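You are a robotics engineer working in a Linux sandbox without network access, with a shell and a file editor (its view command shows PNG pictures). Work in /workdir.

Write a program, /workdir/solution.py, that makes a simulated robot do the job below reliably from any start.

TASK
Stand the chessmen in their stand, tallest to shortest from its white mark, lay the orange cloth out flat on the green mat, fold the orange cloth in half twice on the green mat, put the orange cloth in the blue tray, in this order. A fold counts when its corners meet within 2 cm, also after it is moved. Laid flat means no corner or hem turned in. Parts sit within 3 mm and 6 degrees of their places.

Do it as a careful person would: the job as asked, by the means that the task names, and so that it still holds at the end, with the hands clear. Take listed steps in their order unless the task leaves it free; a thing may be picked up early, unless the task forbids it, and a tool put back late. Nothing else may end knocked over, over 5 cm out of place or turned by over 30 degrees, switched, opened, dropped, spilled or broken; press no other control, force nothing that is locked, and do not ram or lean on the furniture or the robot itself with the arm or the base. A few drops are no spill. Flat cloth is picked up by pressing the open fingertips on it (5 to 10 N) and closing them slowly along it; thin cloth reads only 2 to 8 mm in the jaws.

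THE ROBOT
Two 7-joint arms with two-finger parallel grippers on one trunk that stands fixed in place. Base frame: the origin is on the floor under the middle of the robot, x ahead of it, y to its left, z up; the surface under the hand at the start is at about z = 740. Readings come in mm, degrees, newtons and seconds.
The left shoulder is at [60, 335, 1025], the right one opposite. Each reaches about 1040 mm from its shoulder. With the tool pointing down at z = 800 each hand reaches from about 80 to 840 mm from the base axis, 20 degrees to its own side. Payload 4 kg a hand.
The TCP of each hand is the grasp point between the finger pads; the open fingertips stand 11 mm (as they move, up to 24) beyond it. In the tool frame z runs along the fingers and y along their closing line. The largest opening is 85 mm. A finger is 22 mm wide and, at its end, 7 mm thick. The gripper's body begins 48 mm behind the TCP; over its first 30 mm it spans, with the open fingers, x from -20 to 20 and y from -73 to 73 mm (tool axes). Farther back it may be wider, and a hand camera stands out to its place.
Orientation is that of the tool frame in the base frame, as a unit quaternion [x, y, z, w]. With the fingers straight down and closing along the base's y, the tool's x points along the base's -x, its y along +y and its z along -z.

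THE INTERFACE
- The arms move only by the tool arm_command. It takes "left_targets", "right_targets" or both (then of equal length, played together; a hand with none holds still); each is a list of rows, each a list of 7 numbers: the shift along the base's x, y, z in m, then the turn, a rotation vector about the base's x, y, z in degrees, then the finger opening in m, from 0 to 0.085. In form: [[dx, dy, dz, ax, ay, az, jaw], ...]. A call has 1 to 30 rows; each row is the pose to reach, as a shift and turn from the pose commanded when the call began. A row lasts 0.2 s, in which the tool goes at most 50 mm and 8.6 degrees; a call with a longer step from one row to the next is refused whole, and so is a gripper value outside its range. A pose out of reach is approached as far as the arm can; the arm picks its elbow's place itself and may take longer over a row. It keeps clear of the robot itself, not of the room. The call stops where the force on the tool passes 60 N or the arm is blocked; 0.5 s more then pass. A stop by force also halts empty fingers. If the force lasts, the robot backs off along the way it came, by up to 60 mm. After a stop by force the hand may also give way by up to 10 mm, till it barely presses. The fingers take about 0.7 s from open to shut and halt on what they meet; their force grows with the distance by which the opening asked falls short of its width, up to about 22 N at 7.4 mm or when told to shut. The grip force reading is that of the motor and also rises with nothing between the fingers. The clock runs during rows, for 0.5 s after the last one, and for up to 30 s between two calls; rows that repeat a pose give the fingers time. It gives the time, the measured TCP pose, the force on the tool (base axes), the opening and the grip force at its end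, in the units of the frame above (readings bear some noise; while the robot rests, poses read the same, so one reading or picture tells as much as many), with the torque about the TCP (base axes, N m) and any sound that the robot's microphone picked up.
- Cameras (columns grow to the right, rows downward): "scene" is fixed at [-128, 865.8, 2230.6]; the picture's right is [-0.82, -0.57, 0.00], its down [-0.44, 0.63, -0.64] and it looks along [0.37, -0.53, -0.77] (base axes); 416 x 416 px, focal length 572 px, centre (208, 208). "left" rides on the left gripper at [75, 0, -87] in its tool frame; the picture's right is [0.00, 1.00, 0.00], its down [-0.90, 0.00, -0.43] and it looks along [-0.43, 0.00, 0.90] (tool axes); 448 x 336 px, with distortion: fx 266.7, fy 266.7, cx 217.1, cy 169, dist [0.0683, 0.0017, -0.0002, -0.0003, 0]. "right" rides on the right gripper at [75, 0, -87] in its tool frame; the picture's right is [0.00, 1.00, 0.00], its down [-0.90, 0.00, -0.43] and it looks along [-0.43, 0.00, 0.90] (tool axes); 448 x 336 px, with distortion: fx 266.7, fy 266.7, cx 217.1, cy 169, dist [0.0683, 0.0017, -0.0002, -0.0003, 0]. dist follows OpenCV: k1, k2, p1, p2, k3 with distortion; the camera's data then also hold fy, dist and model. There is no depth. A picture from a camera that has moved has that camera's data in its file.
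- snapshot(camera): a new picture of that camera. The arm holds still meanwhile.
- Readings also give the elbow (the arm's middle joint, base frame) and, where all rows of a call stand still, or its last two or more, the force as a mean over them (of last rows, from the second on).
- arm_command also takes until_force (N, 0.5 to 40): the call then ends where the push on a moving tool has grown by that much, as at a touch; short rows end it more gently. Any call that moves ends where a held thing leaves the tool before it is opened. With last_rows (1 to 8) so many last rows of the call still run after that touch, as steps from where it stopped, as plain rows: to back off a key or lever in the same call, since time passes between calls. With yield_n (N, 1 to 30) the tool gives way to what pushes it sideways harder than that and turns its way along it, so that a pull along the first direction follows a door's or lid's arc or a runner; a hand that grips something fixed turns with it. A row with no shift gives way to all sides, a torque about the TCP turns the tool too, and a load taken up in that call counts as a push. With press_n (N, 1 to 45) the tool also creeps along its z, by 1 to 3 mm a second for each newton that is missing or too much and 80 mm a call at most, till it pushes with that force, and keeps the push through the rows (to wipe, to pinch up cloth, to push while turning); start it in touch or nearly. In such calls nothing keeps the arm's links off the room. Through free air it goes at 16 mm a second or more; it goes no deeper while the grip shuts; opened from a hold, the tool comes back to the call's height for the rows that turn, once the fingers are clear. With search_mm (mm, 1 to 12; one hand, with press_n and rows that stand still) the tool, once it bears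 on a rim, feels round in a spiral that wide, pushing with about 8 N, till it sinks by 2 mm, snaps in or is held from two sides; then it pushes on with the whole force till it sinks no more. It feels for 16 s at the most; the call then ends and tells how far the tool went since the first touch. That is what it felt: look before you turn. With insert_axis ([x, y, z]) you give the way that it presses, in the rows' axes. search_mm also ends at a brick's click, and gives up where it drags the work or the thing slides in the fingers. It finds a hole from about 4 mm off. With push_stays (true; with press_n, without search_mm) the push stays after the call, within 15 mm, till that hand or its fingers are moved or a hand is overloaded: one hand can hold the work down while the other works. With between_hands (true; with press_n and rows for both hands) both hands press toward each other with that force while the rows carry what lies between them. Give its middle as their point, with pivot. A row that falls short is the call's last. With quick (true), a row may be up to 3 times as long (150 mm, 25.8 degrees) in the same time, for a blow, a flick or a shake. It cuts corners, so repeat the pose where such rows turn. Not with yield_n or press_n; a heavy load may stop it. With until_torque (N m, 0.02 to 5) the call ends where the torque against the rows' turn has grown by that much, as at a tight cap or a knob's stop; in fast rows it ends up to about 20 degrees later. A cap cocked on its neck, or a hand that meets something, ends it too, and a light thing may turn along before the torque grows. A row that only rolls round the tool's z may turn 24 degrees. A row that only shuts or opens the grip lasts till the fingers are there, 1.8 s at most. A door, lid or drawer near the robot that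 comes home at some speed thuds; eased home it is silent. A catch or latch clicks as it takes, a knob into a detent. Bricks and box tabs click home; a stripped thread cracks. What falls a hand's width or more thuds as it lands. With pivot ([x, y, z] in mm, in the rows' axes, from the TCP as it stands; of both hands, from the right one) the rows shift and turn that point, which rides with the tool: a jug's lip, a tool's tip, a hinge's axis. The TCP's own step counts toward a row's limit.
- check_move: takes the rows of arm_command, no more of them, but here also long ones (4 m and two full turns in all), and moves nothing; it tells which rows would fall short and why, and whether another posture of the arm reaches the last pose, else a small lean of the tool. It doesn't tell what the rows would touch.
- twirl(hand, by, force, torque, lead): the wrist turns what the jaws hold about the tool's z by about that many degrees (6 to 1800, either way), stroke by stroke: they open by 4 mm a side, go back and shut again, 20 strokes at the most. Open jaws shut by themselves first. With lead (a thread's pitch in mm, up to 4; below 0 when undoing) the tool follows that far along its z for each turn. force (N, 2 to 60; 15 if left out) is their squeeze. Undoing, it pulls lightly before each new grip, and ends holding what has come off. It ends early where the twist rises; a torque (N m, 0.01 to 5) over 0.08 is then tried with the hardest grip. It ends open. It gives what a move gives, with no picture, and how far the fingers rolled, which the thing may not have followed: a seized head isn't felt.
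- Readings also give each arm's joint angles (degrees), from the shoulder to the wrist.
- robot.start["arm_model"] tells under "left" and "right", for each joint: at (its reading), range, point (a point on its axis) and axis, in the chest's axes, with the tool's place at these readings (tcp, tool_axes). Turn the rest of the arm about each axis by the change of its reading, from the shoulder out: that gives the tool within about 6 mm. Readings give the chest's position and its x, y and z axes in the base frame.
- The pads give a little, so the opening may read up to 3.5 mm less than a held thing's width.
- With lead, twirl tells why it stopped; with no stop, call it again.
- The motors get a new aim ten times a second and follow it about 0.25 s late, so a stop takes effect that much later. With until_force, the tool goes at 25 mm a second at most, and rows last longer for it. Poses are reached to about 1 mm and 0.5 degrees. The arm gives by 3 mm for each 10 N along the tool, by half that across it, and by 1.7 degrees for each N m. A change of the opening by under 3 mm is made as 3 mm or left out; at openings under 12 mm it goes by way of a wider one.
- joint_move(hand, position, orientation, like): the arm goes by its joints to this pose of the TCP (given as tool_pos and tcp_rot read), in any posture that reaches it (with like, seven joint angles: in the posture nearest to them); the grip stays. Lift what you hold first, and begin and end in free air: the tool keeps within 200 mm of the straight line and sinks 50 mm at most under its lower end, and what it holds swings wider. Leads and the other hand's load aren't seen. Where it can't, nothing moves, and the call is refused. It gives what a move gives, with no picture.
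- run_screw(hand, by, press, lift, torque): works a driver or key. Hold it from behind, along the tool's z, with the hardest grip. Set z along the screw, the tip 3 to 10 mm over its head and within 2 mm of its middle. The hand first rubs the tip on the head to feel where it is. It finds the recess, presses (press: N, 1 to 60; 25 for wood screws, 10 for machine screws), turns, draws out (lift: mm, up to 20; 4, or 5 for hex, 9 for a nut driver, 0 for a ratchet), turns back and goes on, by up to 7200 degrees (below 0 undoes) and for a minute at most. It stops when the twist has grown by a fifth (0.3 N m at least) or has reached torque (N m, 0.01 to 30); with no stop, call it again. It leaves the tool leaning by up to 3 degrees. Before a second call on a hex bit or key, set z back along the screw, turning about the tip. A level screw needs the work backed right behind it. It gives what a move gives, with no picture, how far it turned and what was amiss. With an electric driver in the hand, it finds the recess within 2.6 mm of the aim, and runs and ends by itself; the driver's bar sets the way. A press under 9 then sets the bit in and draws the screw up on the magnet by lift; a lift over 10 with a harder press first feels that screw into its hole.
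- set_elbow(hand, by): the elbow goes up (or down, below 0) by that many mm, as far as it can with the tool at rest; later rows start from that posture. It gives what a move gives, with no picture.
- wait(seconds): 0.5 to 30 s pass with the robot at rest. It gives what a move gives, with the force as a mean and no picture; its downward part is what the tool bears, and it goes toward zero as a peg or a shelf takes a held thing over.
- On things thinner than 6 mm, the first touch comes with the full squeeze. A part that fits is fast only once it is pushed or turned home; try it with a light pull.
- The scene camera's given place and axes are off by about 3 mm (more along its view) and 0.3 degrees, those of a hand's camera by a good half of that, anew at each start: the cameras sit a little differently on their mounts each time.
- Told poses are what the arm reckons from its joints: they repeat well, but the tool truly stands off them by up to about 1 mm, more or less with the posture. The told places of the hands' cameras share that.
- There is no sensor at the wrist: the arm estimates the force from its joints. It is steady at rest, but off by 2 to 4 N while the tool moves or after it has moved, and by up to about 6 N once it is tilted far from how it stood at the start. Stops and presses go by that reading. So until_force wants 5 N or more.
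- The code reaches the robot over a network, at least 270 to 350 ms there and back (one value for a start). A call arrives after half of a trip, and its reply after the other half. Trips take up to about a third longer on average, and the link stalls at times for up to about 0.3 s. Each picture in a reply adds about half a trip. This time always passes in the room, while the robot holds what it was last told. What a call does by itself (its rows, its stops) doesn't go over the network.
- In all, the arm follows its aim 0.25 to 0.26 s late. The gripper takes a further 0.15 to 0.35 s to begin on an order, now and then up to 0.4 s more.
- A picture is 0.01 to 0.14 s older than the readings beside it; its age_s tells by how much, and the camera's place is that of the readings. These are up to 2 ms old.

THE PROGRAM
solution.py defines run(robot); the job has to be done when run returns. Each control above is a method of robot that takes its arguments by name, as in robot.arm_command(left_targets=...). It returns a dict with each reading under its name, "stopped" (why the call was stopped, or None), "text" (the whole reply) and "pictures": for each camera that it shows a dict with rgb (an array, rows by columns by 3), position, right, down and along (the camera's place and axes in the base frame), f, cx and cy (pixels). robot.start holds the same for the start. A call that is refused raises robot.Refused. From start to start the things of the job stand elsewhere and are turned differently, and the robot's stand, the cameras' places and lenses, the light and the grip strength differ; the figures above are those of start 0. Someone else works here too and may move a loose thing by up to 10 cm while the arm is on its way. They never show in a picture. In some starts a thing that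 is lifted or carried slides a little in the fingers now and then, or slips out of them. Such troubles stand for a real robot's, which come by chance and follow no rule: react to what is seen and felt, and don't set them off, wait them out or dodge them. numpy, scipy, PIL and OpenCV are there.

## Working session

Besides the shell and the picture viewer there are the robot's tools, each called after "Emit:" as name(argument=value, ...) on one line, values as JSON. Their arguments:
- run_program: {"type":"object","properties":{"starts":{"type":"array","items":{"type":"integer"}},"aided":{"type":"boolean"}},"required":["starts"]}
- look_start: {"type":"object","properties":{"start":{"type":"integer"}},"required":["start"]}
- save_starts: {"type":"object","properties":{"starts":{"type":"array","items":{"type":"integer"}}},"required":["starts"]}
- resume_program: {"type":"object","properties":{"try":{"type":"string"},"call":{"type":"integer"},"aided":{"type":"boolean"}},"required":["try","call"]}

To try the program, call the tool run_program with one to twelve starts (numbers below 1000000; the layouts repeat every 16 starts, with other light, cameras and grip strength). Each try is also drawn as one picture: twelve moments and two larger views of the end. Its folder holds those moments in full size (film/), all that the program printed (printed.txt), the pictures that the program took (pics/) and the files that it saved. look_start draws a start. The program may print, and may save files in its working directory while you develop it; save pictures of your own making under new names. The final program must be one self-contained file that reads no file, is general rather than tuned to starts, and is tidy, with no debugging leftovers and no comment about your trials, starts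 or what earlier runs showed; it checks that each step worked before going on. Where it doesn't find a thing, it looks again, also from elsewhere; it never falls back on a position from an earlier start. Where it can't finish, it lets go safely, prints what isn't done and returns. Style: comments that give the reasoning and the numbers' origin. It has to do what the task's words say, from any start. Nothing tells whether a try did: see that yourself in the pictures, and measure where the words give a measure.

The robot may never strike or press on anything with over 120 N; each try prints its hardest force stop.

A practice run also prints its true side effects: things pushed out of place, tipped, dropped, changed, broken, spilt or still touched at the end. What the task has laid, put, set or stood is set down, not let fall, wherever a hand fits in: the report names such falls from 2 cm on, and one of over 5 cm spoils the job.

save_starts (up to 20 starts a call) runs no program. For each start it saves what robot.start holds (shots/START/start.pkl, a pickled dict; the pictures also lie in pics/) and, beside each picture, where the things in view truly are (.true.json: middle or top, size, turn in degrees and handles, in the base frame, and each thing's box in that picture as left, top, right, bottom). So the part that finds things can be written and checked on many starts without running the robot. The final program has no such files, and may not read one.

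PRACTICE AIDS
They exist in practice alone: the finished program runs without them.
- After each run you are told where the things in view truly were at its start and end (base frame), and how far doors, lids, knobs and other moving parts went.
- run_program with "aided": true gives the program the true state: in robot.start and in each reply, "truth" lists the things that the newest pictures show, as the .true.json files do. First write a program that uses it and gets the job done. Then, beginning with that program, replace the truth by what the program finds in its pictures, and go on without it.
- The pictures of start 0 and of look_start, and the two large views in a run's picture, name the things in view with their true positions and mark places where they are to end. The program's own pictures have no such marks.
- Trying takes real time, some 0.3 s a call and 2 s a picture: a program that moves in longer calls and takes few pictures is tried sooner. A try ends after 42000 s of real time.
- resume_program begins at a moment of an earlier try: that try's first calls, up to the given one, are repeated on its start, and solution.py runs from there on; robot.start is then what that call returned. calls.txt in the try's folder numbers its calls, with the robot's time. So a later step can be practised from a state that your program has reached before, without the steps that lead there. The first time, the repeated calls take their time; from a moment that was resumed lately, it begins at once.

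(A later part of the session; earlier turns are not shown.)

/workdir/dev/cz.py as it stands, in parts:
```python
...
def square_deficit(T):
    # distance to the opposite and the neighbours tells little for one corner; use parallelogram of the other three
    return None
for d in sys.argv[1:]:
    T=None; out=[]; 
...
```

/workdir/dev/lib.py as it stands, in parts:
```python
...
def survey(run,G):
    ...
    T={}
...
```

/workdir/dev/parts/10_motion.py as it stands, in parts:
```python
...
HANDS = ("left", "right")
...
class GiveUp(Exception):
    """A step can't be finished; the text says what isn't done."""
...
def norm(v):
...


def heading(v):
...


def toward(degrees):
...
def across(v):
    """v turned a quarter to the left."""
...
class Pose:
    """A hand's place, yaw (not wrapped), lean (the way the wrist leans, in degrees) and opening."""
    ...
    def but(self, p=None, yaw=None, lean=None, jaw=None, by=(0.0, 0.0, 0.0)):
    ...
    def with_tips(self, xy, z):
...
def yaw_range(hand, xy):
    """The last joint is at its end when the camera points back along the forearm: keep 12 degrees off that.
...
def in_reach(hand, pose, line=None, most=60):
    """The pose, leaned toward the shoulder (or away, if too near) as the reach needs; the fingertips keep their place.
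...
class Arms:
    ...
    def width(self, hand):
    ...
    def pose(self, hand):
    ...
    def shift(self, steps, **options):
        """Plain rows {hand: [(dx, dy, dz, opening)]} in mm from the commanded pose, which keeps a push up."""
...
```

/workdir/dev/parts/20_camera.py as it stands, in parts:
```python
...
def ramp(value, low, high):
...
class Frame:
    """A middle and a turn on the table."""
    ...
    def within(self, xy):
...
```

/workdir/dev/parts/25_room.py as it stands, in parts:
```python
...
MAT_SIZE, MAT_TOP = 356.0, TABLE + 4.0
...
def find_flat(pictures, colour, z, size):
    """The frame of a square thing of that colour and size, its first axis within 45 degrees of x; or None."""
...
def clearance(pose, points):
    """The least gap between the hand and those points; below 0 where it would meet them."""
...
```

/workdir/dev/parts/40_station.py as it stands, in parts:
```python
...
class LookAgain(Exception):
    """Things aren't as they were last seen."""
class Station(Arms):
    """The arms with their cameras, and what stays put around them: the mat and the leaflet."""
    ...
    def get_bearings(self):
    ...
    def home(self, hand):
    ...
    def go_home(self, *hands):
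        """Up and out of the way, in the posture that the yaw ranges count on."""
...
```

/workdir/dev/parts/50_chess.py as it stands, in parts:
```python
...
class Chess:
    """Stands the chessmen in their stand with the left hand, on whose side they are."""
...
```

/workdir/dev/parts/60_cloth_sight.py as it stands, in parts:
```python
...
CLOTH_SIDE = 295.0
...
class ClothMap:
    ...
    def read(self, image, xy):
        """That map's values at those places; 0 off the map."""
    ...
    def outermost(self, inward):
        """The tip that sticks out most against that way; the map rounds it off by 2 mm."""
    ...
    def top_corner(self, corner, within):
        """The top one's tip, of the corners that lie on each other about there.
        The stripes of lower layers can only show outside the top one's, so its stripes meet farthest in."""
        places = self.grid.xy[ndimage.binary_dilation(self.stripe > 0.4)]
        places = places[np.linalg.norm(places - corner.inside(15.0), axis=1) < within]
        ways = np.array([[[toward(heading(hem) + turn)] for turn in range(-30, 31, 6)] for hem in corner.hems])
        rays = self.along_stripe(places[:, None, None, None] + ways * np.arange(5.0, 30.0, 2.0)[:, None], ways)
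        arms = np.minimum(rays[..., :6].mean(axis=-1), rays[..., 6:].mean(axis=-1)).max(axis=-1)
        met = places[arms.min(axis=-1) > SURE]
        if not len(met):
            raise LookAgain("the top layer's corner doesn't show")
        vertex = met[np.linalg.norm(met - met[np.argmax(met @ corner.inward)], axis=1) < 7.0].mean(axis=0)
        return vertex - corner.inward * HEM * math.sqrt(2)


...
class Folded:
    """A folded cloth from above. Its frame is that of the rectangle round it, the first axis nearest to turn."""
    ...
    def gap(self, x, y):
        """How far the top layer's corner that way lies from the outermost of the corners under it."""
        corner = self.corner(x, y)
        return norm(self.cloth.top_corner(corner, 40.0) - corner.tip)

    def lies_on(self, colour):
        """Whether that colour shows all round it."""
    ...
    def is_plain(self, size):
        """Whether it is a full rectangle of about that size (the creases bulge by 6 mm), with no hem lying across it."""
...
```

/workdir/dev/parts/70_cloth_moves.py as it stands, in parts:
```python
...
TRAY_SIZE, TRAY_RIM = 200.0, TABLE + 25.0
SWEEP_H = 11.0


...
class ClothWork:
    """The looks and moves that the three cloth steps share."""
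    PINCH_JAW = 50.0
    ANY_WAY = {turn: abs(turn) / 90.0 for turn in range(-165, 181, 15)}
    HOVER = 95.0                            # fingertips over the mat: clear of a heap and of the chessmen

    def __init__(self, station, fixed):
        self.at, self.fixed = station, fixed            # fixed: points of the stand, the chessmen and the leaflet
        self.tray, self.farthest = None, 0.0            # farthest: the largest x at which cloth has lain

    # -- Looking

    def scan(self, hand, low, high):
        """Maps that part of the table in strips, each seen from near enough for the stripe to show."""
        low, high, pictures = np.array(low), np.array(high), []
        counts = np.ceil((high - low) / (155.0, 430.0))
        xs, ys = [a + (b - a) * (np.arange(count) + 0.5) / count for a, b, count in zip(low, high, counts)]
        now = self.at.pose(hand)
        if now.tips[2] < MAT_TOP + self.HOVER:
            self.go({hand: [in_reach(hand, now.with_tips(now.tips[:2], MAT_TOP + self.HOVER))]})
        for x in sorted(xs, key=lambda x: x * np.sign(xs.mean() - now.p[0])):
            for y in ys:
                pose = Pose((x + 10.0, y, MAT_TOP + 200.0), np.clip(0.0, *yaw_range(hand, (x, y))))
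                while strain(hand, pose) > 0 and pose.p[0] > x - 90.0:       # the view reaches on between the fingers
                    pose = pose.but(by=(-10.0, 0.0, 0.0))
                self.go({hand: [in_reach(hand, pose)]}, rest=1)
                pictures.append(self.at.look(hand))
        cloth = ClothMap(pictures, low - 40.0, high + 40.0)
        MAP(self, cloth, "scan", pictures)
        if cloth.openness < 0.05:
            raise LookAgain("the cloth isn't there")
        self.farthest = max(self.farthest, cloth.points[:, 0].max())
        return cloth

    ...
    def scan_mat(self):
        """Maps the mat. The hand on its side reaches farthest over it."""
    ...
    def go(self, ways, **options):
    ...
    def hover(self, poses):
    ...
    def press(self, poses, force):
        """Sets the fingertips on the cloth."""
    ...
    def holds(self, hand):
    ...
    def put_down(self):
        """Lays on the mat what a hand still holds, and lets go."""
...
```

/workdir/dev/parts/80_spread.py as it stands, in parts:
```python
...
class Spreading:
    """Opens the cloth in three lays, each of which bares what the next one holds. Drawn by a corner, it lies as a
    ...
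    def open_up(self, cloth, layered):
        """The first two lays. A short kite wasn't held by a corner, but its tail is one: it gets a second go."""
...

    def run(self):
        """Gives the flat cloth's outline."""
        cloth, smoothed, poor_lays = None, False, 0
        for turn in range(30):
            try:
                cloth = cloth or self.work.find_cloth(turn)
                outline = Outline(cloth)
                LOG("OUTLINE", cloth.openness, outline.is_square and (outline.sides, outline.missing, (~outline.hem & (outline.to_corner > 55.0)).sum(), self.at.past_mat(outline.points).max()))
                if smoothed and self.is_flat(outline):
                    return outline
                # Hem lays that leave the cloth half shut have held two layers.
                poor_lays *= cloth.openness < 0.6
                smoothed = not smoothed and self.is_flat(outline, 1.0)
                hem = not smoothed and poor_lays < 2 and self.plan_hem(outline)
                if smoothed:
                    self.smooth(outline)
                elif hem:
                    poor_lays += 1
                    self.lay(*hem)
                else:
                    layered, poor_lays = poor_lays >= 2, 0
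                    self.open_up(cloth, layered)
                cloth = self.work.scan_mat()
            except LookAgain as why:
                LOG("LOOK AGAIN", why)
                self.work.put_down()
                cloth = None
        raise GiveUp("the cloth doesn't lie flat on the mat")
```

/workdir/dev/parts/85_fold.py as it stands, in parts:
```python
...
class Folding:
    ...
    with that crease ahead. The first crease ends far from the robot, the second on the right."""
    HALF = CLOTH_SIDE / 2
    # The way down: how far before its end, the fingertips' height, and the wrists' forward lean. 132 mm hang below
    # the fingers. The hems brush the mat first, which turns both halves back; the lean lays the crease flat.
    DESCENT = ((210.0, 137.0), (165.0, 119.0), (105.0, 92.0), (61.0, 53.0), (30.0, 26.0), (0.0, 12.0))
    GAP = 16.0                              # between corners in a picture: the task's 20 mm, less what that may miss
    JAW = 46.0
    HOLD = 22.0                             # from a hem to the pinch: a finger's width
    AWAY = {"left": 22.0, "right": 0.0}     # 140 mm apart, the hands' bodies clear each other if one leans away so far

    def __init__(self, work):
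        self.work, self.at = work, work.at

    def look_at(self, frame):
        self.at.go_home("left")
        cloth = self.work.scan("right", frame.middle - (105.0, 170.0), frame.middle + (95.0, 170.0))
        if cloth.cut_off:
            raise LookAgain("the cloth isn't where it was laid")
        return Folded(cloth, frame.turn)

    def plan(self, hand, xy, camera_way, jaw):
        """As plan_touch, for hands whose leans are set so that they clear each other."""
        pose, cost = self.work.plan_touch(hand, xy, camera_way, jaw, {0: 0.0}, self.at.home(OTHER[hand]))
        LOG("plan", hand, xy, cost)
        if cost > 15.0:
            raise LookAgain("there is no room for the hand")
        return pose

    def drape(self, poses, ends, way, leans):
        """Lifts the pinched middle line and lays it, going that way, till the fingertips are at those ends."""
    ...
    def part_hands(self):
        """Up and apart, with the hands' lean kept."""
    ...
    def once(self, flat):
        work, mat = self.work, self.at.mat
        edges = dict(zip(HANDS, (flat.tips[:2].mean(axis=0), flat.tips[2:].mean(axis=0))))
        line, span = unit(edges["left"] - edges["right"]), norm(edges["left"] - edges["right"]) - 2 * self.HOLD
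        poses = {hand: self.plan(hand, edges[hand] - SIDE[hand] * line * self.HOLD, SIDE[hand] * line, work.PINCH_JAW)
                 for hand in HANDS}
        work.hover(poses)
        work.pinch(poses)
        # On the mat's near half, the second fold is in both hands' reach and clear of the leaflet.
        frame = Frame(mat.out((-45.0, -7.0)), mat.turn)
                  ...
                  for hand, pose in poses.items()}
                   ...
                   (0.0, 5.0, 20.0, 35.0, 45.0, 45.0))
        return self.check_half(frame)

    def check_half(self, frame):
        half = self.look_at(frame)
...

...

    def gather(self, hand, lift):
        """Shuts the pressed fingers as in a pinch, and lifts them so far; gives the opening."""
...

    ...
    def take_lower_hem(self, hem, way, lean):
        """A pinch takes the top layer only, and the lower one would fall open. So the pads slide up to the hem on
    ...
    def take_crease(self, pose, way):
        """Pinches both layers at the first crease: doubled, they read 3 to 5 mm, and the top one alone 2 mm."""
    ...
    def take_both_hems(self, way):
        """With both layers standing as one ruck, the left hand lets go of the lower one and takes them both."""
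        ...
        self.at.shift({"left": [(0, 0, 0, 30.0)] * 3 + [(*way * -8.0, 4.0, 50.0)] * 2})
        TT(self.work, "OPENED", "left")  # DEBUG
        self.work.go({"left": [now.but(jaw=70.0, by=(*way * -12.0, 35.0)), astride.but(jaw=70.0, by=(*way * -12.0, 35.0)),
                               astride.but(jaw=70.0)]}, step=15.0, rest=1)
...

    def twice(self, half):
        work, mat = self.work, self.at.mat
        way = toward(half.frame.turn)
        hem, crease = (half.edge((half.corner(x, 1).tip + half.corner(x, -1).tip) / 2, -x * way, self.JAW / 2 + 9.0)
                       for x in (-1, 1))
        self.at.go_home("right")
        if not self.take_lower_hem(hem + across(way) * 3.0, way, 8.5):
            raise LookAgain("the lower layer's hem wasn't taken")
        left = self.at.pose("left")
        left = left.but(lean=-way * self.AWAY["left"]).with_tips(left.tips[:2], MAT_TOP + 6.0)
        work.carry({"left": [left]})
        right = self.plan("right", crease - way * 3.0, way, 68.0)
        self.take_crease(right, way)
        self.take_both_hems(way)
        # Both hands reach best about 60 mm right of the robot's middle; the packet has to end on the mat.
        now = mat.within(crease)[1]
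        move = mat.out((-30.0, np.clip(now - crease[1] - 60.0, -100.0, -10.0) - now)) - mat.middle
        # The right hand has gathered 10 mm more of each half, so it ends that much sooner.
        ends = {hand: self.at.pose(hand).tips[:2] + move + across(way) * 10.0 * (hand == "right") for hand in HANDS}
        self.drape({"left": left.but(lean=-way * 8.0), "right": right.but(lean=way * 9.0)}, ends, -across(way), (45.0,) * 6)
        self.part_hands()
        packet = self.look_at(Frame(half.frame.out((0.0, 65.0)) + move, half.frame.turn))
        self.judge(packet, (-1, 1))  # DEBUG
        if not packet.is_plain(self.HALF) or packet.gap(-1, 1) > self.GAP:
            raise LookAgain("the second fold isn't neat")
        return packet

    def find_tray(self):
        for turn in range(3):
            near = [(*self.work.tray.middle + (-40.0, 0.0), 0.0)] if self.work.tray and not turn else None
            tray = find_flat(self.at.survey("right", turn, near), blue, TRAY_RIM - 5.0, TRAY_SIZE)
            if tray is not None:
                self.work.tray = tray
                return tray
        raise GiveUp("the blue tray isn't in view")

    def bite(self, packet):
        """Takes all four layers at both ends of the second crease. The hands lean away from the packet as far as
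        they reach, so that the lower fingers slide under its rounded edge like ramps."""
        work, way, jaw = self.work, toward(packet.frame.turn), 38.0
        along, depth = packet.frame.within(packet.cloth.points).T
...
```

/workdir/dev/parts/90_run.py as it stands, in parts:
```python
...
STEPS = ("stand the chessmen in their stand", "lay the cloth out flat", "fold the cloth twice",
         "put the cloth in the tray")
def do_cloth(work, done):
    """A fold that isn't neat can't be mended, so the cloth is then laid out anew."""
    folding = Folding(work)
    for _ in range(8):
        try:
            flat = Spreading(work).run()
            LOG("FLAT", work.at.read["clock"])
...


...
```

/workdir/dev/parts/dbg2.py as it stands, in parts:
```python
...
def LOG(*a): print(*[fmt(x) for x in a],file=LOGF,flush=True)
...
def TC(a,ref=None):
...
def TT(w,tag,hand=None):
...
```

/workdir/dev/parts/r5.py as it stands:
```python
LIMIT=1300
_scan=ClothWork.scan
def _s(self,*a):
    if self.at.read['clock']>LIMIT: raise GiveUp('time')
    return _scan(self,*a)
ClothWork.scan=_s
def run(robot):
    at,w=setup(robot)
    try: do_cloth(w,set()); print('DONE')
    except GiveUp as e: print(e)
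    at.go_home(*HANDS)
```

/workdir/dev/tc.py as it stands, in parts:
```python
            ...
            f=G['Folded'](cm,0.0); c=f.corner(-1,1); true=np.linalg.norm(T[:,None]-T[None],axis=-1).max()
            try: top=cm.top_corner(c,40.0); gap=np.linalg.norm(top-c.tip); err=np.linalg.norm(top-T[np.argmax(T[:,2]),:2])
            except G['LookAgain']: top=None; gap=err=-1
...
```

```bash
cd /workdir && python3 - <<'E'
import re
p='dev/parts/85_fold.py'; s=open(p).read()
a=s.index('    def twice(self, half):'); 
s=s[:a]+'''    def twice(self, half):
        work, mat = self.work, self.at.mat
        way = toward(half.frame.turn)
        hem, crease = (half.edge((half.corner(x, 1).tip + half.corner(x, -1).tip) / 2, -x * way, self.JAW / 2 + 9.0)
                       for x in (-1, 1))
        self.at.go_home("right")
        if not self.take_lower_hem(hem + across(way) * 3.0, way, 8.5):
            raise LookAgain("the lower layer's hem wasn't taken")
        left = self.at.pose("left")
        left = left.but(lean=-way * self.AWAY).with_tips(left.tips[:2], MAT_TOP + 6.0)
        work.carry({"left": [left]})
        right = self.plan("right", crease - way * 3.0, way, 68.0)
        self.take_crease(right, way)
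        self.take_both_hems(way)
        # Both hands reach best about 60 mm right of the robot's middle; the packet has to end on the mat.
        now = mat.within(crease)[1]
        move = mat.out((-30.0, np.clip(now - crease[1] - 60.0, -100.0, -10.0) - now)) - mat.middle
        ends = {hand: self.at.pose(hand).tips[:2] + move for hand in HANDS}
        self.drape({"left": left.but(lean=-way * 8.0), "right": right.but(lean=way * 9.0)}, ends, -across(way), (45.0,) * 6)
        self.part_hands()
        return self.check(Frame(half.frame.out((0.0, 55.0)) + move, half.frame.turn), green)

    def find_tray(self):
        for turn in range(3):
            near = [(*self.work.tray.middle + (-40.0, 0.0), 0.0)] if self.work.tray and not turn else None
            tray = find_flat(self.at.survey("right", turn, near), blue, TRAY_RIM - 5.0, TRAY_SIZE)
            if tray is not None:
                self.work.tray = tray
                return tray
        raise GiveUp("the blue tray isn't in view")

    def bite(self, packet):
        """Takes the second crease by its middle, with the right hand's lower finger as a ramp. Steep, that finger's
        edge is low enough to get under the rounded crease; flatter, it slides on under it. Tells whether it holds."""
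        work, at, way, jaw = self.work, self.at, toward(packet.frame.turn), 38.0
        inward = across(way)
        edge = packet.edge(packet.frame.middle, inward, 11.0)
        upright = self.plan("right", edge, way, jaw)

        def ramp_at(depth, lean, floor):
            """The hand with the edge of its lower finger, which is 7 mm thick, so far under the crease."""
            out, up = toward(lean)
            return upright.but(lean=-inward * lean).with_tips(edge + inward * (jaw / 2 * out + depth), floor + 7.0 * up)

        start, obstacles = ramp_at(-10.0, 30.0, MAT_TOP), work.obstacles(at.home("left"))
        flattest = next((lean for lean in (55.0, 50.0, 45.0) if clearance(ramp_at(8.0, lean, MAT_TOP), obstacles) > 0), 40.0)
        work.hover({"right": start})
        work.press({"right": start}, 5.0)
        floor = MAT_TOP + at.pose("right").tips[2] - start.tips[2]
        LOG("bite", edge, floor, flattest)
        work.go({"right": [ramp_at(-10.0, 30.0, floor), ramp_at(4.0, 30.0, floor)]}, step=4.0, rest=1)
        work.go({"right": [ramp_at(depth, flattest, floor + 0.5) for depth in (8.0, 20.0)]}, step=8.0, rest=1)
        at.shift({"right": [(0, 0, 0, jaw) for jaw in (26.0, 14.0, 0.0, 0.0, 0.0)]})
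        TT(work, "PINCHED3", "right")  # DEBUG
        return at.width("right") > 1.5

    def tow(self, packet, tray):
        """Draws the packet over the tray's rim with its crease raised. Its open side trails on the ground, which
        keeps the layers together."""
        work, held = self.work, self.at.pose("right")

        def carry(stations, **options):
            """Each station: a frame, how far short of it the packet is, the fingertips' height and the wrist's lean."""
            work.carry({"right": [in_reach("right", held.but(yaw=held.yaw + frame.turn - packet.turn,
                                                             lean=-across(toward(frame.turn)) * lean)
                                           .with_tips(frame.out(packet.within(held.tips) + (0.0, back)), MAT_TOP + height))
                                  for frame, back, height, lean in stations]}, **options)

        carry([(packet, 3.0, 40.0, 50.0), (packet, 8.0, 65.0, 40.0), (tray, 210.0, 65.0, 40.0)], step=15.0)
        TT(work, "STAGE3", "right")  # DEBUG
        # The bite has pushed the packet back by about 15 mm, so the hand goes that much farther.
        carry([(tray, 100.0, 70.0, 35.0), (tray, 48.0, 68.0, 30.0), (tray, 14.0, 42.0, 25.0), (tray, -16.0, 14.0, 25.0)],
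              step=12.0, rest=1)
        TT(work, "DOWN3", "right")  # DEBUG
        LOG("leans", self.at.pose("right").lean)
        self.let_crease_go(-across(toward(tray.turn)))
        TT(work, "LET GO3", "right")  # DEBUG

    def let_crease_go(self, outward):
        self.at.shift({"right": [(*outward * on, z, 24.0) for on, z in [(0, 0)] * 3 + [(3, 8), (8, 20), (12, 40), (12, 70)]]})

    def pack(self, packet):
        for _ in range(3):
            tray = self.find_tray()
            LOG("tray", tray.middle, tray.turn)
            if self.bite(packet):
                self.tow(packet.frame, tray)
                packet = self.check(tray, blue)
                inside = tray.within(packet.cloth.points)  # DEBUG
                LOG("IN TRAY", inside.min(axis=0), inside.max(axis=0), packet.frame.turn - tray.turn)
                return
            self.let_crease_go(-across(toward(packet.frame.turn)))
            packet = self.check(packet.frame, green)
        raise LookAgain("the fingers don't get under the folded cloth")
'''
a=s.index('    def look_at(self, frame):'); b=s.index('    def plan(self, hand')
s=s[:a]+'''    def look_at(self, frame, yaw=0.0):
        self.at.go_home("left")
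        cloth = self.work.scan("right", frame.middle - (105.0, 170.0), frame.middle + (95.0, 170.0), yaw)
        if cloth.cut_off:
            raise LookAgain("the cloth isn't where it was laid")
        return Folded(cloth, frame.turn)

    def check(self, frame, ground, folds=2):
        """The cloth about that place, if it lies on that colour, folded so often, and its corners meet.
        A hem that curls up hides its stripe from one side, so a second look comes from the other."""
        size, corners = ((self.HALF, CLOTH_SIDE), (1, -1)) if folds == 1 else (self.HALF, (1,))
        for yaw in (0.0, -180.0):
            folded = self.look_at(frame, yaw)
            gaps = [folded.gap(-1, side) for side in corners]
            LOG("JUDGE", gaps, folded.size, folded.frame.turn, TC(self.at))
            if folded.lies_on(ground) and folded.is_plain(size) and max(gaps) <= self.GAP:
                return folded
        raise LookAgain("the cloth doesn't lie neatly folded")

'''+s[b:]
a=s.index('    def check_half(self, frame):'); b=s.index('    def gather(self')
s=s[:a]+s[b:]
s=s.replace('return self.check_half(frame)','return self.check(frame, green, 1)')
s=s.replace('''    AWAY = {"left": 22.0, "right": 0.0}     # 140 mm apart, the hands' bodies clear each other if one leans away so far''','''    AWAY = 22.0                             # 140 mm apart, the hands' bodies clear each other if one leans away so far''')
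s=s.replace('''        TT(self.work, "OPENED", "left")  # DEBUG
''','')
open(p,'w').write(s)

p='dev/parts/60_cloth_sight.py'; s=open(p).read()
s=s.replace('''        """The top one's tip, of the corners that lie on each other about there.
''','''        """The top one's tip, of the corners that lie on each other about there, or None.
''').replace('''            raise LookAgain("the top layer's corner doesn't show")
''','''            return None
''')
s=s.replace('''        """How far the top layer's corner that way lies from the outermost of the corners under it."""
        corner = self.corner(x, y)
        return norm(self.cloth.top_corner(corner, 40.0) - corner.tip)
''','''        """How far the top layer's corner that way lies from the corners that stick out under it."""
        corner = self.corner(x, y)
        top = self.cloth.top_corner(corner, 40.0)
        tips = [self.cloth.outermost(toward(heading(corner.inward) + turn)) for turn in (-20.0, 0.0, 20.0)]
        return math.inf if top is None else max(norm(top - tip) for tip in tips)
''')
open(p,'w').write(s)

p='dev/parts/70_cloth_moves.py'; s=open(p).read()
s=s.replace('def scan(self, hand, low, high):','def scan(self, hand, low, high, yaw=0.0):')
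s=s.replace('pose = Pose((x + 10.0, y, MAT_TOP + 200.0), np.clip(0.0, *yaw_range(hand, (x, y))))','pose = Pose((*(x, y) + toward(yaw) * 10.0, MAT_TOP + 200.0), np.clip(yaw, *yaw_range(hand, (x, y))))')
s=s.replace('SWEEP_H = 11.0\n','').replace('SWEEP_H','self.SWEEP')
s=s.replace('''    HOVER = 95.0 ''','''    SWEEP = 11.0                            # and clear of a flat layer, but not of a curled corner
    HOVER = 95.0 ''')
l1='    SWEEP = 11.0                            # and clear of a flat layer, but not of a curled corner\n'
l2=s[s.index('    HOVER = 95.0 '):]; l2=l2[:l2.index('\n')+1]
s=s.replace(l1+l2,l2+l1)
open(p,'w').write(s)

p='dev/parts/80_spread.py'; s=open(p).read()
s=s.replace('''    def run(self):
        """Gives the flat cloth's outline."""
''','''    def run(self, laid):
        """Gives the flat cloth's outline. Unlike a heap, a cloth that was laid before may lie in even layers."""
''')
s=s.replace('''                    layered, poor_lays = poor_lays >= 2, 0
                    self.open_up(cloth, layered)
                cloth = self.work.scan_mat()
''','''                    layered, poor_lays = poor_lays >= 2 or laid and cloth.openness < 0.4, 0
                    self.open_up(cloth, layered)
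                laid = True
                cloth = self.work.scan_mat()
''')
open(p,'w').write(s)

p='dev/parts/90_run.py'; s=open(p).read()
s=s.replace('for _ in range(8):','for attempt in range(8):').replace('Spreading(work).run()','Spreading(work).run(attempt > 0)')
s=s[:s.index('def run(robot):')]+'''def run(robot):
    at, done, work = Station(robot), set(), None
    try:
        at.get_bearings()
        chess = Chess(at)
        chess.run()
        done.add(STEPS[0])
        LOG("CHESS", at.read["clock"])
        work = ClothWork(at, chess.obstacles())
        do_cloth(work, done)
        # The row has to hold at the end too.
        at.go_home("right")
        done.remove(STEPS[0])
        chess.run()
        done.add(STEPS[0])
    except Exception as why:
        print("Gave up:", why)
        import traceback; LOG(traceback.format_exc())  # DEBUG
        if work:
            work.put_down()
    at.go_home(*HANDS)
    missing = [step for step in STEPS if step not in done]
    print("Not done: " + "; ".join(missing) if missing else "All done.")
    LOG("END", at.read["clock"])
'''
open(p,'w').write(s)
E
sed -i 's/LIMIT=1300/LIMIT=1100/' dev/parts/r5.py
sed -i 's/try: top=cm.top_corner(c,40.0); gap=np.linalg.norm(top-c.tip);/try: top=cm.top_corner(c,40.0); gap=f.gap(-1,1);/; s/except G\[.LookAgain.\]/except TypeError/' dev/tc.py
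python3 dev/tc.py bad runs/112* runs/116* runs/125* runs/12[678]* | tr '|' '\n' | awk '{print $4,$6}' | sort -n | awk '{printf "%s:%s ",$1,$2}'; bash dev/mk.sh r5.py; python3 dev/undef.py; sed -n '/^def green/,/^def orange/p' dev/parts/2*.py
```

```text
: 8:4 8:5 9:5 9:6 10:3 10:7 11:10 11:7 11:8 12:3 12:5 12:8 12:8 12:8 12:8 13:-1 13:10 13:3 13:5 13:5 13:6 14:-1 14:10 14:4 14:4 14:6 14:6 15:-1 15:10 15:15 15:8 16:13 16:14 16:15 17:11 17:14 17:15 17:16 17:16 17:5 17:8 17:8 17:9 17:9 18:13 18:15 18:9 19:11 20:10 20:15 20:7 21:14 21:17 21:19 22:18 22:21 22:3 22:9 23:24 24:20 24:7 25:10 25:23 25:4 27:22 27:23 29:22 30:11 33:6 38:5 49:43 53:42 def green(rgb):
    r, g, b = np.moveaxis(rgb, -1, 0)
    return ramp((g - np.maximum(r, b)) / (g + 12), 0.08, 0.2) * (1 - ramp(r, 90, 110))


def blue(rgb):
    r, g, b = np.moveaxis(rgb, -1, 0)
    return ramp((b - np.maximum(r, g)) / (b + 12), 0.12, 0.26)


def orange(rgb):
```

```bash
cd /workdir && sed -i 's/^            print(.%s:%s %s true/            G["LOG"]=lambda *a:print("on %.2f"%a[1],end=" "); tag=="O" and f.lies_on(G["green"]); G["LOG"]=lambda *a:None\n&/' dev/tc.py && python3 dev/tc.py bad runs/112* runs/116* runs/125* | grep -o "on [0-9.]*" | sort | uniq -c
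```

```text
     13 on 0.99
     28 on 1.00
```

Emit:
run_program(starts=[144,145,146,147,150,151,153,154,156,157,158,159], aided=true)

```text
start 144: the program ran to its end; ended at 571 s after 263 calls; force stops 0; side effects: none; picture: runs/129_start144/film.png
truly, at the start (base frame, mm): walnut display stand middle [554.0, 265.0, 750.0], turned -87.0 degrees; brass king middle [433.0, 175.0, 780.0], turned -81.0 degrees; brass queen middle [381.0, 147.0, 775.0], turned 129.0 degrees; brass bishop middle [622.0, 198.0, 770.0], turned -60.0 degrees; brass rook middle [492.0, 254.0, 765.0], turned 3.0 degrees; brass pawn middle [489.0, 160.0, 761.0], turned -56.0 degrees; brass pawn middle [449.0, 334.0, 761.0], turned 17.0 degrees; orange cloth middle [748.0, -397.0, 759.0], its own corners [[668.0, -360.0, 741.0], [669.0, -449.0, 754.0], [839.0, -386.0, 751.0], [753.0, -307.0, 746.0]], 31% lying open; green mat top [512.0, -80.0, 744.0], turned 90.0 degrees; blue tray top [482.0, -406.0, 744.0], turned 93.0 degrees; blue tray middle [482.0, -406.0, 752.0], turned -87.0 degrees; chessmen leaflet middle [786.0, 220.0, 873.0], turned -90.0 degrees
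truly, at the end (base frame, mm): walnut display stand middle [554.0, 265.0, 750.0], turned -87.0 degrees; brass king middle [433.0, 175.0, 780.0], turned -81.0 degrees; brass queen middle [381.0, 147.0, 775.0], turned 129.0 degrees; brass bishop middle [622.0, 198.0, 770.0], turned -60.0 degrees; brass rook middle [492.0, 254.0, 765.0], turned 3.0 degrees; brass pawn middle [489.0, 160.0, 761.0], turned -56.0 degrees; brass pawn middle [449.0, 334.0, 761.0], turned 17.0 degrees; orange cloth middle [473.0, -397.0, 748.0], its own corners [[400.0, -342.0, 745.0], [399.0, -336.0, 747.0], [395.0, -336.0, 748.0], [399.0, -339.0, 752.0]], 27% lying open; green mat top [512.0, -80.0, 744.0], turned 90.0 degrees; blue tray top [482.0, -406.0, 744.0], turned 93.0 degrees; blue tray middle [482.0, -406.0, 752.0], turned -87.0 degrees; red tape gun middle [409.0, 697.0, 769.0], turned 5.0 degrees
DONE

start 145: the program ran to its end; ended at 494 s after 210 calls; force stops 0; side effects: none; picture: runs/129_start145/film.png
truly, at the start (base frame, mm): walnut display stand middle [588.0, 250.0, 750.0], turned -93.0 degrees; brass king middle [432.0, 146.0, 780.0], turned -103.0 degrees; brass queen middle [446.0, 99.0, 775.0], turned 20.0 degrees; brass bishop middle [511.0, 252.0, 770.0], turned 147.0 degrees; brass rook middle [691.0, 120.0, 765.0], turned 0.0 degrees; brass pawn middle [395.0, 243.0, 761.0], turned -156.0 degrees; brass pawn middle [639.0, 93.0, 761.0], turned 7.0 degrees; orange cloth middle [746.0, -413.0, 760.0], its own corners [[632.0, -375.0, 763.0], [663.0, -449.0, 753.0], [861.0, -411.0, 741.0], [727.0, -330.0, 754.0]], 29% lying open; green mat top [562.0, -130.0, 744.0], turned 90.0 degrees; blue tray top [492.0, -479.0,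 744.0], turned 97.0 degrees; blue tray middle [492.0, -479.0, 752.0], turned -83.0 degrees
truly, at the end (base frame, mm): walnut display stand middle [588.0, 250.0, 750.0], turned -93.0 degrees; brass king middle [432.0, 146.0, 780.0], turned -103.0 degrees; brass queen middle [446.0, 99.0, 775.0], turned 20.0 degrees; brass bishop middle [511.0, 252.0, 770.0], turned 147.0 degrees; brass rook middle [691.0, 120.0, 765.0], turned 0.0 degrees; brass pawn middle [395.0, 243.0, 761.0], turned -156.0 degrees; brass pawn middle [639.0, 93.0, 761.0], turned 7.0 degrees; orange cloth middle [489.0, -481.0, 748.0], its own corners [[413.0, -428.0, 745.0], [411.0, -428.0, 750.0], [408.0, -422.0, 748.0], [412.0, -422.0, 747.0]], 27% lying open; green mat top [562.0, -130.0, 744.0], turned 90.0 degrees; blue tray top [492.0, -479.0, 744.0], turned 97.0 degrees; blue tray middle [492.0, -479.0, 752.0], turned -83.0 degrees; red tape gun middle [458.0, 647.0, 769.0], turned 5.0 degrees
DONE

start 146: the program ran to its end; ended at 558 s after 226 calls; force stops 0; side effects: none; picture: runs/129_start146/film.png
truly, at the start (base frame, mm): walnut display stand middle [564.0, 392.0, 750.0], turned -107.0 degrees; brass king middle [429.0, 331.0, 780.0], turned -112.0 degrees; brass queen middle [379.0, 227.0, 775.0], turned -27.0 degrees; brass bishop middle [470.0, 264.0, 770.0], turned 26.0 degrees; brass rook middle [381.0, 334.0, 765.0], turned -32.0 degrees; brass pawn middle [333.0, 231.0, 761.0], turned 56.0 degrees; brass pawn middle [425.0, 479.0, 761.0], turned -101.0 degrees; orange cloth middle [726.0, -320.0, 758.0], its own corners [[649.0, -272.0, 743.0], [640.0, -360.0, 753.0], [825.0, -323.0, 743.0], [736.0, -219.0, 743.0]], 32% lying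 open; green mat top [512.0, 20.0, 744.0], turned 90.0 degrees; blue tray top [431.0, -339.0, 744.0], turned 94.0 degrees; chessmen leaflet middle [786.0, 320.0, 873.0], turned -90.0 degrees; blue tray middle [431.0, -339.0, 752.0], turned -86.0 degrees
truly, at the end (base frame, mm): walnut display stand middle [564.0, 392.0, 750.0], turned -107.0 degrees; brass king middle [429.0, 331.0, 780.0], turned -112.0 degrees; brass queen middle [379.0, 227.0, 775.0], turned -27.0 degrees; brass bishop middle [470.0, 264.0, 770.0], turned 26.0 degrees; brass rook middle [381.0, 334.0, 765.0], turned -32.0 degrees; brass pawn middle [333.0, 231.0, 761.0], turned 56.0 degrees; brass pawn middle [425.0, 479.0, 761.0], turned -101.0 degrees; orange cloth middle [427.0, -335.0, 748.0], its own corners [[352.0, -279.0, 745.0], [353.0, -277.0, 762.0], [351.0, -272.0, 748.0], [355.0, -271.0, 745.0]], 27% lying open; green mat top [512.0, 20.0, 744.0], turned 90.0 degrees; blue tray top [431.0, -339.0, 744.0], turned 94.0 degrees; blue tray middle [431.0, -339.0, 752.0], turned -86.0 degrees
DONE

start 147: the program ran to its end; ended at 493 s after 215 calls; force stops 0; side effects: none; picture: runs/129_start147/film.png
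truly, at the start (base frame, mm): walnut display stand middle [556.0, 436.0, 750.0], turned 88.0 degrees; brass king middle [422.0, 389.0, 780.0], turned -68.0 degrees; brass queen middle [491.0, 298.0, 775.0], turned -144.0 degrees; brass bishop middle [433.0, 323.0, 770.0], turned 145.0 degrees; brass rook middle [493.0, 459.0, 765.0], turned 119.0 degrees; brass pawn middle [385.0, 316.0, 761.0], turned -42.0 degrees; brass pawn middle [375.0, 395.0, 761.0], turned 166.0 degrees; orange cloth middle [663.0, -272.0, 756.0], its own corners [[614.0, -178.0, 756.0], [565.0, -277.0, 741.0], [772.0, -309.0, 741.0], [747.0, -177.0, 741.0]], 38% lying open; green mat top [462.0, 70.0, 744.0], turned 90.0 degrees; blue tray top [413.0, -266.0, 744.0], turned 76.0 degrees; blue tray middle [413.0, -266.0, 752.0], turned -104.0 degrees; chessmen leaflet middle [736.0, 370.0, 873.0], turned -90.0 degrees
truly, at the end (base frame, mm): walnut display stand middle [556.0, 436.0, 750.0], turned 88.0 degrees; brass king middle [422.0, 389.0, 780.0], turned -68.0 degrees; brass queen middle [491.0, 298.0, 775.0], turned -144.0 degrees; brass bishop middle [433.0, 323.0, 770.0], turned 145.0 degrees; brass rook middle [493.0, 459.0, 765.0], turned 119.0 degrees; brass pawn middle [385.0, 316.0, 761.0], turned -42.0 degrees; brass pawn middle [375.0, 395.0, 761.0], turned 166.0 degrees; orange cloth middle [412.0, -261.0, 748.0], its own corners [[353.0, -183.0, 745.0], [357.0, -177.0, 745.0], [359.0, -177.0, 747.0], [363.0, -178.0, 755.0]], 27% lying open; green mat top [462.0, 70.0, 744.0], turned 90.0 degrees; blue tray top [413.0, -266.0, 744.0], turned 76.0 degrees; blue tray middle [413.0, -266.0, 752.0], turned -104.0 degrees; chessmen leaflet middle [736.0, 370.0, 873.0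], turned -90.0 degrees
DONE

start 150: the program ran to its end; ended at 1119 s after 465 calls; force stops 1, the hardest at 64 N; side effects: none; picture: runs/129_start150/film.png
truly, at the start (base frame, mm): walnut display stand middle [638.0, 326.0, 750.0], turned -91.0 degrees; brass king middle [523.0, 222.0, 780.0], turned -88.0 degrees; brass queen middle [444.0, 397.0, 775.0], turned 146.0 degrees; brass bishop middle [724.0, 190.0, 770.0], turned -25.0 degrees; brass rook middle [546.0, 325.0, 765.0], turned 95.0 degrees; brass pawn middle [461.0, 261.0, 761.0], turned 45.0 degrees; brass pawn middle [699.0, 392.0, 761.0], turned -19.0 degrees; orange cloth middle [808.0, -363.0, 758.0], its own corners [[738.0, -312.0, 744.0], [715.0, -395.0, 756.0], [905.0, -367.0, 742.0], [885.0, -251.0, 741.0]], 34% lying open; green mat top [612.0, -30.0, 744.0], turned 90.0 degrees; blue tray top [559.0, -392.0, 744.0], turned 71.0 degrees; blue tray middle [559.0, -392.0, 752.0], turned -109.0 degrees; chessmen leaflet middle [886.0, 270.0, 873.0], turned -90.0 degrees
truly, at the end (base frame, mm): walnut display stand middle [638.0, 326.0, 750.0], turned -91.0 degrees; brass king middle [523.0, 222.0, 780.0], turned -88.0 degrees; brass queen middle [444.0, 397.0, 775.0], turned 146.0 degrees; brass bishop middle [724.0, 190.0, 770.0], turned -25.0 degrees; brass rook middle [546.0, 325.0, 765.0], turned 95.0 degrees; brass pawn middle [461.0, 261.0, 761.0], turned 45.0 degrees; brass pawn middle [699.0, 392.0, 761.0], turned -19.0 degrees; orange cloth middle [565.0, -390.0, 748.0], its own corners [[532.0, -297.0, 749.0], [533.0, -301.0, 747.0], [535.0, -297.0, 752.0], [536.0, -295.0, 750.0]], 27% lying open; green mat top [612.0, -30.0, 744.0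], turned 90.0 degrees; blue tray top [559.0, -392.0, 744.0], turned 71.0 degrees; blue tray middle [559.0, -392.0, 752.0], turned -109.0 degrees
time

start 151: the program ran to its end; ended at 596 s after 251 calls; force stops 0; side effects: none; picture: runs/129_start151/film.png
truly, at the start (base frame, mm): walnut display stand middle [632.0, 274.0, 750.0], turned 83.0 degrees; brass king middle [460.0, 176.0, 780.0], turned -68.0 degrees; brass queen middle [510.0, 408.0, 775.0], turned -110.0 degrees; brass bishop middle [389.0, 122.0, 770.0], turned -43.0 degrees; brass rook middle [338.0, 299.0, 765.0], turned 0.0 degrees; brass pawn middle [520.0, 131.0, 761.0], turned -164.0 degrees; brass pawn middle [480.0, 282.0, 761.0], turned 21.0 degrees; orange cloth middle [754.0, -445.0, 756.0], its own corners [[665.0, -385.0, 741.0], [659.0, -484.0, 741.0], [867.0, -455.0, 741.0], [746.0, -358.0, 742.0]], 35% lying open; green mat top [512.0, -80.0, 744.0], turned 90.0 degrees; blue tray top [448.0, -380.0, 744.0], turned 88.0 degrees; chessmen leaflet middle [786.0, 220.0, 873.0], turned -90.0 degrees; blue tray middle [448.0, -380.0, 752.0], turned -92.0 degrees
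truly, at the end (base frame, mm): walnut display stand middle [632.0, 274.0, 750.0], turned 83.0 degrees; brass king middle [460.0, 176.0, 780.0], turned -68.0 degrees; brass queen middle [510.0, 408.0, 775.0], turned -110.0 degrees; brass bishop middle [415.0, 93.0, 752.0], turned -4.0 degrees; brass rook middle [338.0, 299.0, 765.0], turned 0.0 degrees; brass pawn middle [520.0, 131.0, 761.0], turned -164.0 degrees; brass pawn middle [480.0, 282.0, 761.0], turned 21.0 degrees; orange cloth middle [445.0, -381.0, 748.0], its own corners [[380.0, -310.0, 749.0], [380.0, -309.0, 745.0], [382.0, -305.0, 746.0], [383.0, -305.0, 748.0]], 27% lying open; green mat top [512.0, -80.0, 744.0], turned 90.0 degrees; blue tray top [448.0, -380.0, 744.0], turned 88.0 degrees; blue tray middle [448.0, -380.0, 752.0], turned -92.0 degrees; red tape gun middle [408.0, 697.0, 769.0], turned 5.0 degrees
DONE

start 153: the program ran to its end; ended at 1110 s after 451 calls; force stops 0; side effects: none; picture: runs/129_start153/film.png
truly, at the start (base frame, mm): walnut display stand middle [566.0, 415.0, 750.0], turned -94.0 degrees; brass king middle [338.0, 311.0, 780.0], turned -101.0 degrees; brass queen middle [385.0, 500.0, 775.0], turned 99.0 degrees; brass bishop middle [388.0, 269.0, 770.0], turned -131.0 degrees; brass rook middle [436.0, 280.0, 765.0], turned 137.0 degrees; brass pawn middle [430.0, 342.0, 761.0], turned -76.0 degrees; brass pawn middle [488.0, 267.0, 761.0], turned -26.0 degrees; orange cloth middle [705.0, -274.0, 758.0], its own corners [[673.0, -188.0, 741.0], [610.0, -253.0, 754.0], [790.0, -328.0, 741.0], [776.0, -210.0, 745.0]], 29% lying open; green mat top [512.0, 70.0, 744.0], turned 90.0 degrees; blue tray top [437.0, -260.0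, 744.0], turned 95.0 degrees; blue tray middle [437.0, -260.0, 752.0], turned -85.0 degrees; chessmen leaflet middle [786.0, 370.0, 873.0], turned -90.0 degrees
truly, at the end (base frame, mm): walnut display stand middle [566.0, 415.0, 750.0], turned -94.0 degrees; brass king middle [338.0, 311.0, 780.0], turned -101.0 degrees; brass queen middle [385.0, 500.0, 775.0], turned 99.0 degrees; brass bishop middle [388.0, 269.0, 770.0], turned -131.0 degrees; brass rook middle [436.0, 280.0, 765.0], turned 137.0 degrees; brass pawn middle [430.0, 342.0, 761.0], turned -76.0 degrees; brass pawn middle [488.0, 267.0, 761.0], turned -26.0 degrees; orange cloth middle [541.0, 16.0, 750.0], its own corners [[408.0, -97.0, 745.0], [472.0, 183.0, 745.0], [479.0, 69.0, 745.0], [660.0, -120.0, 754.0]], 62% lying open; green mat top [512.0, 70.0, 744.0], turned 90.0 degrees; blue tray top [437.0, -260.0, 744.0], turned 95.0 degrees; blue tray middle [437.0, -260.0, 752.0], turned -85.0 degrees
time

start 154: the program ran to its end; ended at 523 s after 219 calls; force stops 0; side effects: none; picture: runs/129_start154/film.png
truly, at the start (base frame, mm): walnut display stand middle [637.0, 287.0, 750.0], turned -81.0 degrees; brass king middle [475.0, 137.0, 780.0], turned -68.0 degrees; brass queen middle [476.0, 380.0, 775.0], turned 122.0 degrees; brass bishop middle [550.0, 230.0, 770.0], turned -24.0 degrees; brass rook middle [550.0, 143.0, 765.0], turned 138.0 degrees; brass pawn middle [481.0, 196.0, 761.0], turned 138.0 degrees; brass pawn middle [460.0, 331.0, 761.0], turned -12.0 degrees; orange cloth middle [835.0, -335.0, 758.0], its own corners [[755.0, -291.0, 749.0], [752.0, -386.0, 751.0], [935.0, -331.0, 741.0], [875.0, -206.0, 741.0]], 35%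 lying open; green mat top [612.0, -80.0, 744.0], turned 90.0 degrees; blue tray top [556.0, -390.0, 744.0], turned 85.0 degrees; blue tray middle [556.0, -390.0, 752.0], turned -95.0 degrees
truly, at the end (base frame, mm): walnut display stand middle [637.0, 287.0, 750.0], turned -81.0 degrees; brass king middle [475.0, 137.0, 780.0], turned -68.0 degrees; brass queen middle [476.0, 380.0, 775.0], turned 122.0 degrees; brass bishop middle [550.0, 230.0, 770.0], turned -24.0 degrees; brass rook middle [550.0, 143.0, 765.0], turned 138.0 degrees; brass pawn middle [481.0, 196.0, 761.0], turned 138.0 degrees; brass pawn middle [460.0, 331.0, 761.0], turned -12.0 degrees; orange cloth middle [563.0, -386.0, 748.0], its own corners [[509.0, -304.0, 753.0], [511.0, -303.0, 748.0], [509.0, -306.0, 747.0], [509.0, -307.0, 745.0]], 27% lying open; green mat top [612.0, -80.0, 744.0], turned 90.0 degrees; blue tray top [556.0, -390.0, 744.0], turned 85.0 degrees; blue tray middle [556.0, -390.0, 752.0], turned -95.0 degrees; red tape gun middle [509.0, 697.0, 769.0], turned 5.0 degrees
DONE

start 156: the program ran to its end; ended at 610 s after 260 calls; force stops 0; side effects: none; picture: runs/129_start156/film.png
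truly, at the start (base frame, mm): walnut display stand middle [620.0, 333.0, 750.0], turned 80.0 degrees; brass king middle [417.0, 270.0, 780.0], turned -74.0 degrees; brass queen middle [460.0, 439.0, 775.0], turned 49.0 degrees; brass bishop middle [423.0, 177.0, 770.0], turned 160.0 degrees; brass rook middle [510.0, 329.0, 765.0], turned 44.0 degrees; brass pawn middle [344.0, 212.0, 761.0], turned 3.0 degrees; brass pawn middle [513.0, 195.0, 761.0], turned -101.0 degrees; orange cloth middle [741.0, -383.0, 756.0], its own corners [[718.0, -296.0, 741.0], [638.0, -363.0, 741.0], [834.0, -431.0, 741.0], [763.0, -299.0, 743.0]], 31% lying open; green mat top [512.0, -30.0, 744.0], turned 90.0 degrees; blue tray top [436.0, -353.0, 744.0], turned 84.0 degrees; chessmen leaflet middle [786.0, 270.0, 873.0], turned -90.0 degrees; blue tray middle [436.0, -353.0, 752.0], turned -96.0 degrees
truly, at the end (base frame, mm): walnut display stand middle [620.0, 333.0, 750.0], turned 80.0 degrees; brass king middle [417.0, 270.0, 780.0], turned -74.0 degrees; brass queen middle [460.0, 439.0, 775.0], turned 49.0 degrees; brass bishop middle [423.0, 177.0, 770.0], turned 160.0 degrees; brass rook middle [510.0, 329.0, 765.0], turned 44.0 degrees; brass pawn middle [344.0, 212.0, 761.0], turned 3.0 degrees; brass pawn middle [513.0, 195.0, 761.0], turned -101.0 degrees; orange cloth middle [430.0, -347.0, 748.0], its own corners [[360.0, -274.0, 746.0], [366.0, -272.0, 745.0], [364.0, -281.0, 745.0], [363.0, -280.0, 760.0]], 27% lying open; green mat top [512.0, -30.0, 744.0], turned 90.0 degrees; blue tray top [436.0, -353.0, 744.0], turned 84.0 degrees; blue tray middle [436.0, -353.0, 752.0], turned -96.0 degrees; red tape gun middle [409.0, 747.0, 769.0], turned 5.0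 degrees
DONE

start 157: the program ran to its end; ended at 1109 s after 563 calls; force stops 0; side effects: none; picture: runs/129_start157/film.png
truly, at the start (base frame, mm): walnut display stand middle [526.0, 282.0, 750.0], turned -90.0 degrees; brass king middle [452.0, 253.0, 780.0], turned -95.0 degrees; brass queen middle [369.0, 173.0, 775.0], turned -166.0 degrees; brass bishop middle [319.0, 184.0, 770.0], turned 99.0 degrees; brass rook middle [377.0, 296.0, 765.0], turned 82.0 degrees; brass pawn middle [384.0, 125.0, 761.0], turned -10.0 degrees; brass pawn middle [346.0, 224.0, 761.0], turned -69.0 degrees; orange cloth middle [657.0, -364.0, 759.0], its own corners [[540.0, -345.0, 741.0], [588.0, -419.0, 755.0], [703.0, -331.0, 770.0], [669.0, -264.0, 748.0]], 26% lying open; green mat top [462.0, -80.0, 744.0], turned 90.0 degrees; blue tray top [425.0, -435.0, 744.0], turned 82.0 degrees; chessmen leaflet middle [736.0, 220.0, 873.0], turned -90.0 degrees; blue tray middle [425.0, -435.0, 752.0], turned -98.0 degrees
truly, at the end (base frame, mm): walnut display stand middle [526.0, 282.0, 750.0], turned -90.0 degrees; brass king middle [452.0, 253.0, 780.0], turned -95.0 degrees; brass queen middle [369.0, 173.0, 775.0], turned -166.0 degrees; brass bishop middle [319.0, 184.0, 770.0], turned 99.0 degrees; brass rook middle [377.0, 296.0, 765.0], turned 82.0 degrees; brass pawn middle [346.0, 224.0, 761.0], turned -69.0 degrees; orange cloth middle [478.0, -95.0, 745.0], its own corners [[637.0, -234.0, 745.0], [615.0, 63.0, 753.0], [321.0, 44.0, 745.0], [340.0, -253.0, 745.0]], 100% lying open; green mat top [462.0, -80.0, 744.0], turned 90.0 degrees; blue tray top [426.0, -436.0, 744.0], turned 82.0 degrees; blue tray middle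 [426.0, -436.0, 752.0], turned -98.0 degrees; red tape gun middle [358.0, 697.0, 769.0], turned 5.0 degrees
time

start 158: the program ran to its end; ended at 607 s after 249 calls; force stops 0; side effects: none; picture: runs/129_start158/film.png
truly, at the start (base frame, mm): walnut display stand middle [583.0, 457.0, 750.0], turned 78.0 degrees; brass king middle [429.0, 284.0, 780.0], turned -89.0 degrees; brass queen middle [639.0, 286.0, 775.0], turned 62.0 degrees; brass bishop middle [485.0, 311.0, 770.0], turned -155.0 degrees; brass rook middle [464.0, 428.0, 765.0], turned -13.0 degrees; brass pawn middle [605.0, 216.0, 761.0], turned -40.0 degrees; brass pawn middle [437.0, 513.0, 761.0], turned 89.0 degrees; orange cloth middle [818.0, -307.0, 757.0], its own corners [[725.0, -247.0, 741.0], [720.0, -333.0, 758.0], [920.0, -340.0, 741.0], [826.0, -214.0, 744.0]], 32% lying open; green mat top [562.0, 20.0, 744.0], turned 90.0 degrees; blue tray top [508.0, -329.0, 744.0], turned 73.0 degrees; blue tray middle [508.0, -329.0, 752.0], turned -107.0 degrees; chessmen leaflet middle [836.0, 320.0, 873.0], turned -90.0 degrees
truly, at the end (base frame, mm): walnut display stand middle [583.0, 457.0, 750.0], turned 78.0 degrees; brass king middle [429.0, 284.0, 780.0], turned -89.0 degrees; brass queen middle [639.0, 286.0, 775.0], turned 62.0 degrees; brass bishop middle [485.0, 311.0, 770.0], turned -155.0 degrees; brass rook middle [464.0, 428.0, 765.0], turned -13.0 degrees; brass pawn middle [605.0, 216.0, 761.0], turned -40.0 degrees; brass pawn middle [437.0, 513.0, 761.0], turned 89.0 degrees; orange cloth middle [502.0, -326.0, 748.0], its own corners [[448.0, -243.0, 749.0], [454.0, -240.0, 746.0], [451.0, -248.0, 745.0], [453.0, -242.0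, 754.0]], 27% lying open; green mat top [562.0, 20.0, 744.0], turned 90.0 degrees; blue tray top [508.0, -329.0, 744.0], turned 73.0 degrees; blue tray middle [508.0, -329.0, 752.0], turned -107.0 degrees
DONE

start 159: the program ran to its end; ended at 1109 s after 460 calls; force stops 0; side effects: none; picture: runs/129_start159/film.png
truly, at the start (base frame, mm): walnut display stand middle [581.0, 255.0, 750.0], turned -86.0 degrees; brass king middle [513.0, 174.0, 780.0], turned -118.0 degrees; brass queen middle [508.0, 242.0, 775.0], turned 51.0 degrees; brass bishop middle [392.0, 238.0, 770.0], turned 110.0 degrees; brass rook middle [653.0, 248.0, 765.0], turned -158.0 degrees; brass pawn middle [641.0, 90.0, 761.0], turned 85.0 degrees; brass pawn middle [410.0, 285.0, 761.0], turned 20.0 degrees; orange cloth middle [749.0, -473.0, 758.0], its own corners [[706.0, -395.0, 745.0], [662.0, -476.0, 758.0], [847.0, -508.0, 741.0], [745.0, -390.0, 753.0]], 28% lying open; green mat top [562.0, -130.0, 744.0], turned 90.0 degrees; blue tray top [511.0, -456.0, 744.0], turned 79.0 degrees; blue tray middle [511.0, -456.0, 752.0], turned -101.0 degrees
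truly, at the end (base frame, mm): walnut display stand middle [581.0, 255.0, 750.0], turned -86.0 degrees; brass king middle [513.0, 174.0, 780.0], turned -118.0 degrees; brass queen middle [508.0, 242.0, 775.0], turned 51.0 degrees; brass bishop middle [392.0, 238.0, 770.0], turned 110.0 degrees; brass pawn middle [641.0, 90.0, 761.0], turned 85.0 degrees; brass pawn middle [410.0, 285.0, 761.0], turned 20.0 degrees; orange cloth middle [566.0, -132.0, 752.0], its own corners [[674.0, -274.0, 747.0], [500.0, -232.0, 745.0], [490.0, -30.0, 745.0], [522.0, -78.0, 763.0]], 54% lying open; green mat top [562.0, -130.0, 744.0], turned 90.0 degrees; blue tray top [511.0, -456.0, 744.0], turned 79.0 degrees; blue tray middle [511.0, -456.0, 752.0], turned -101.0 degrees; red tape gun middle [458.0, 647.0, 769.0], turned 5.0 degrees
time
```

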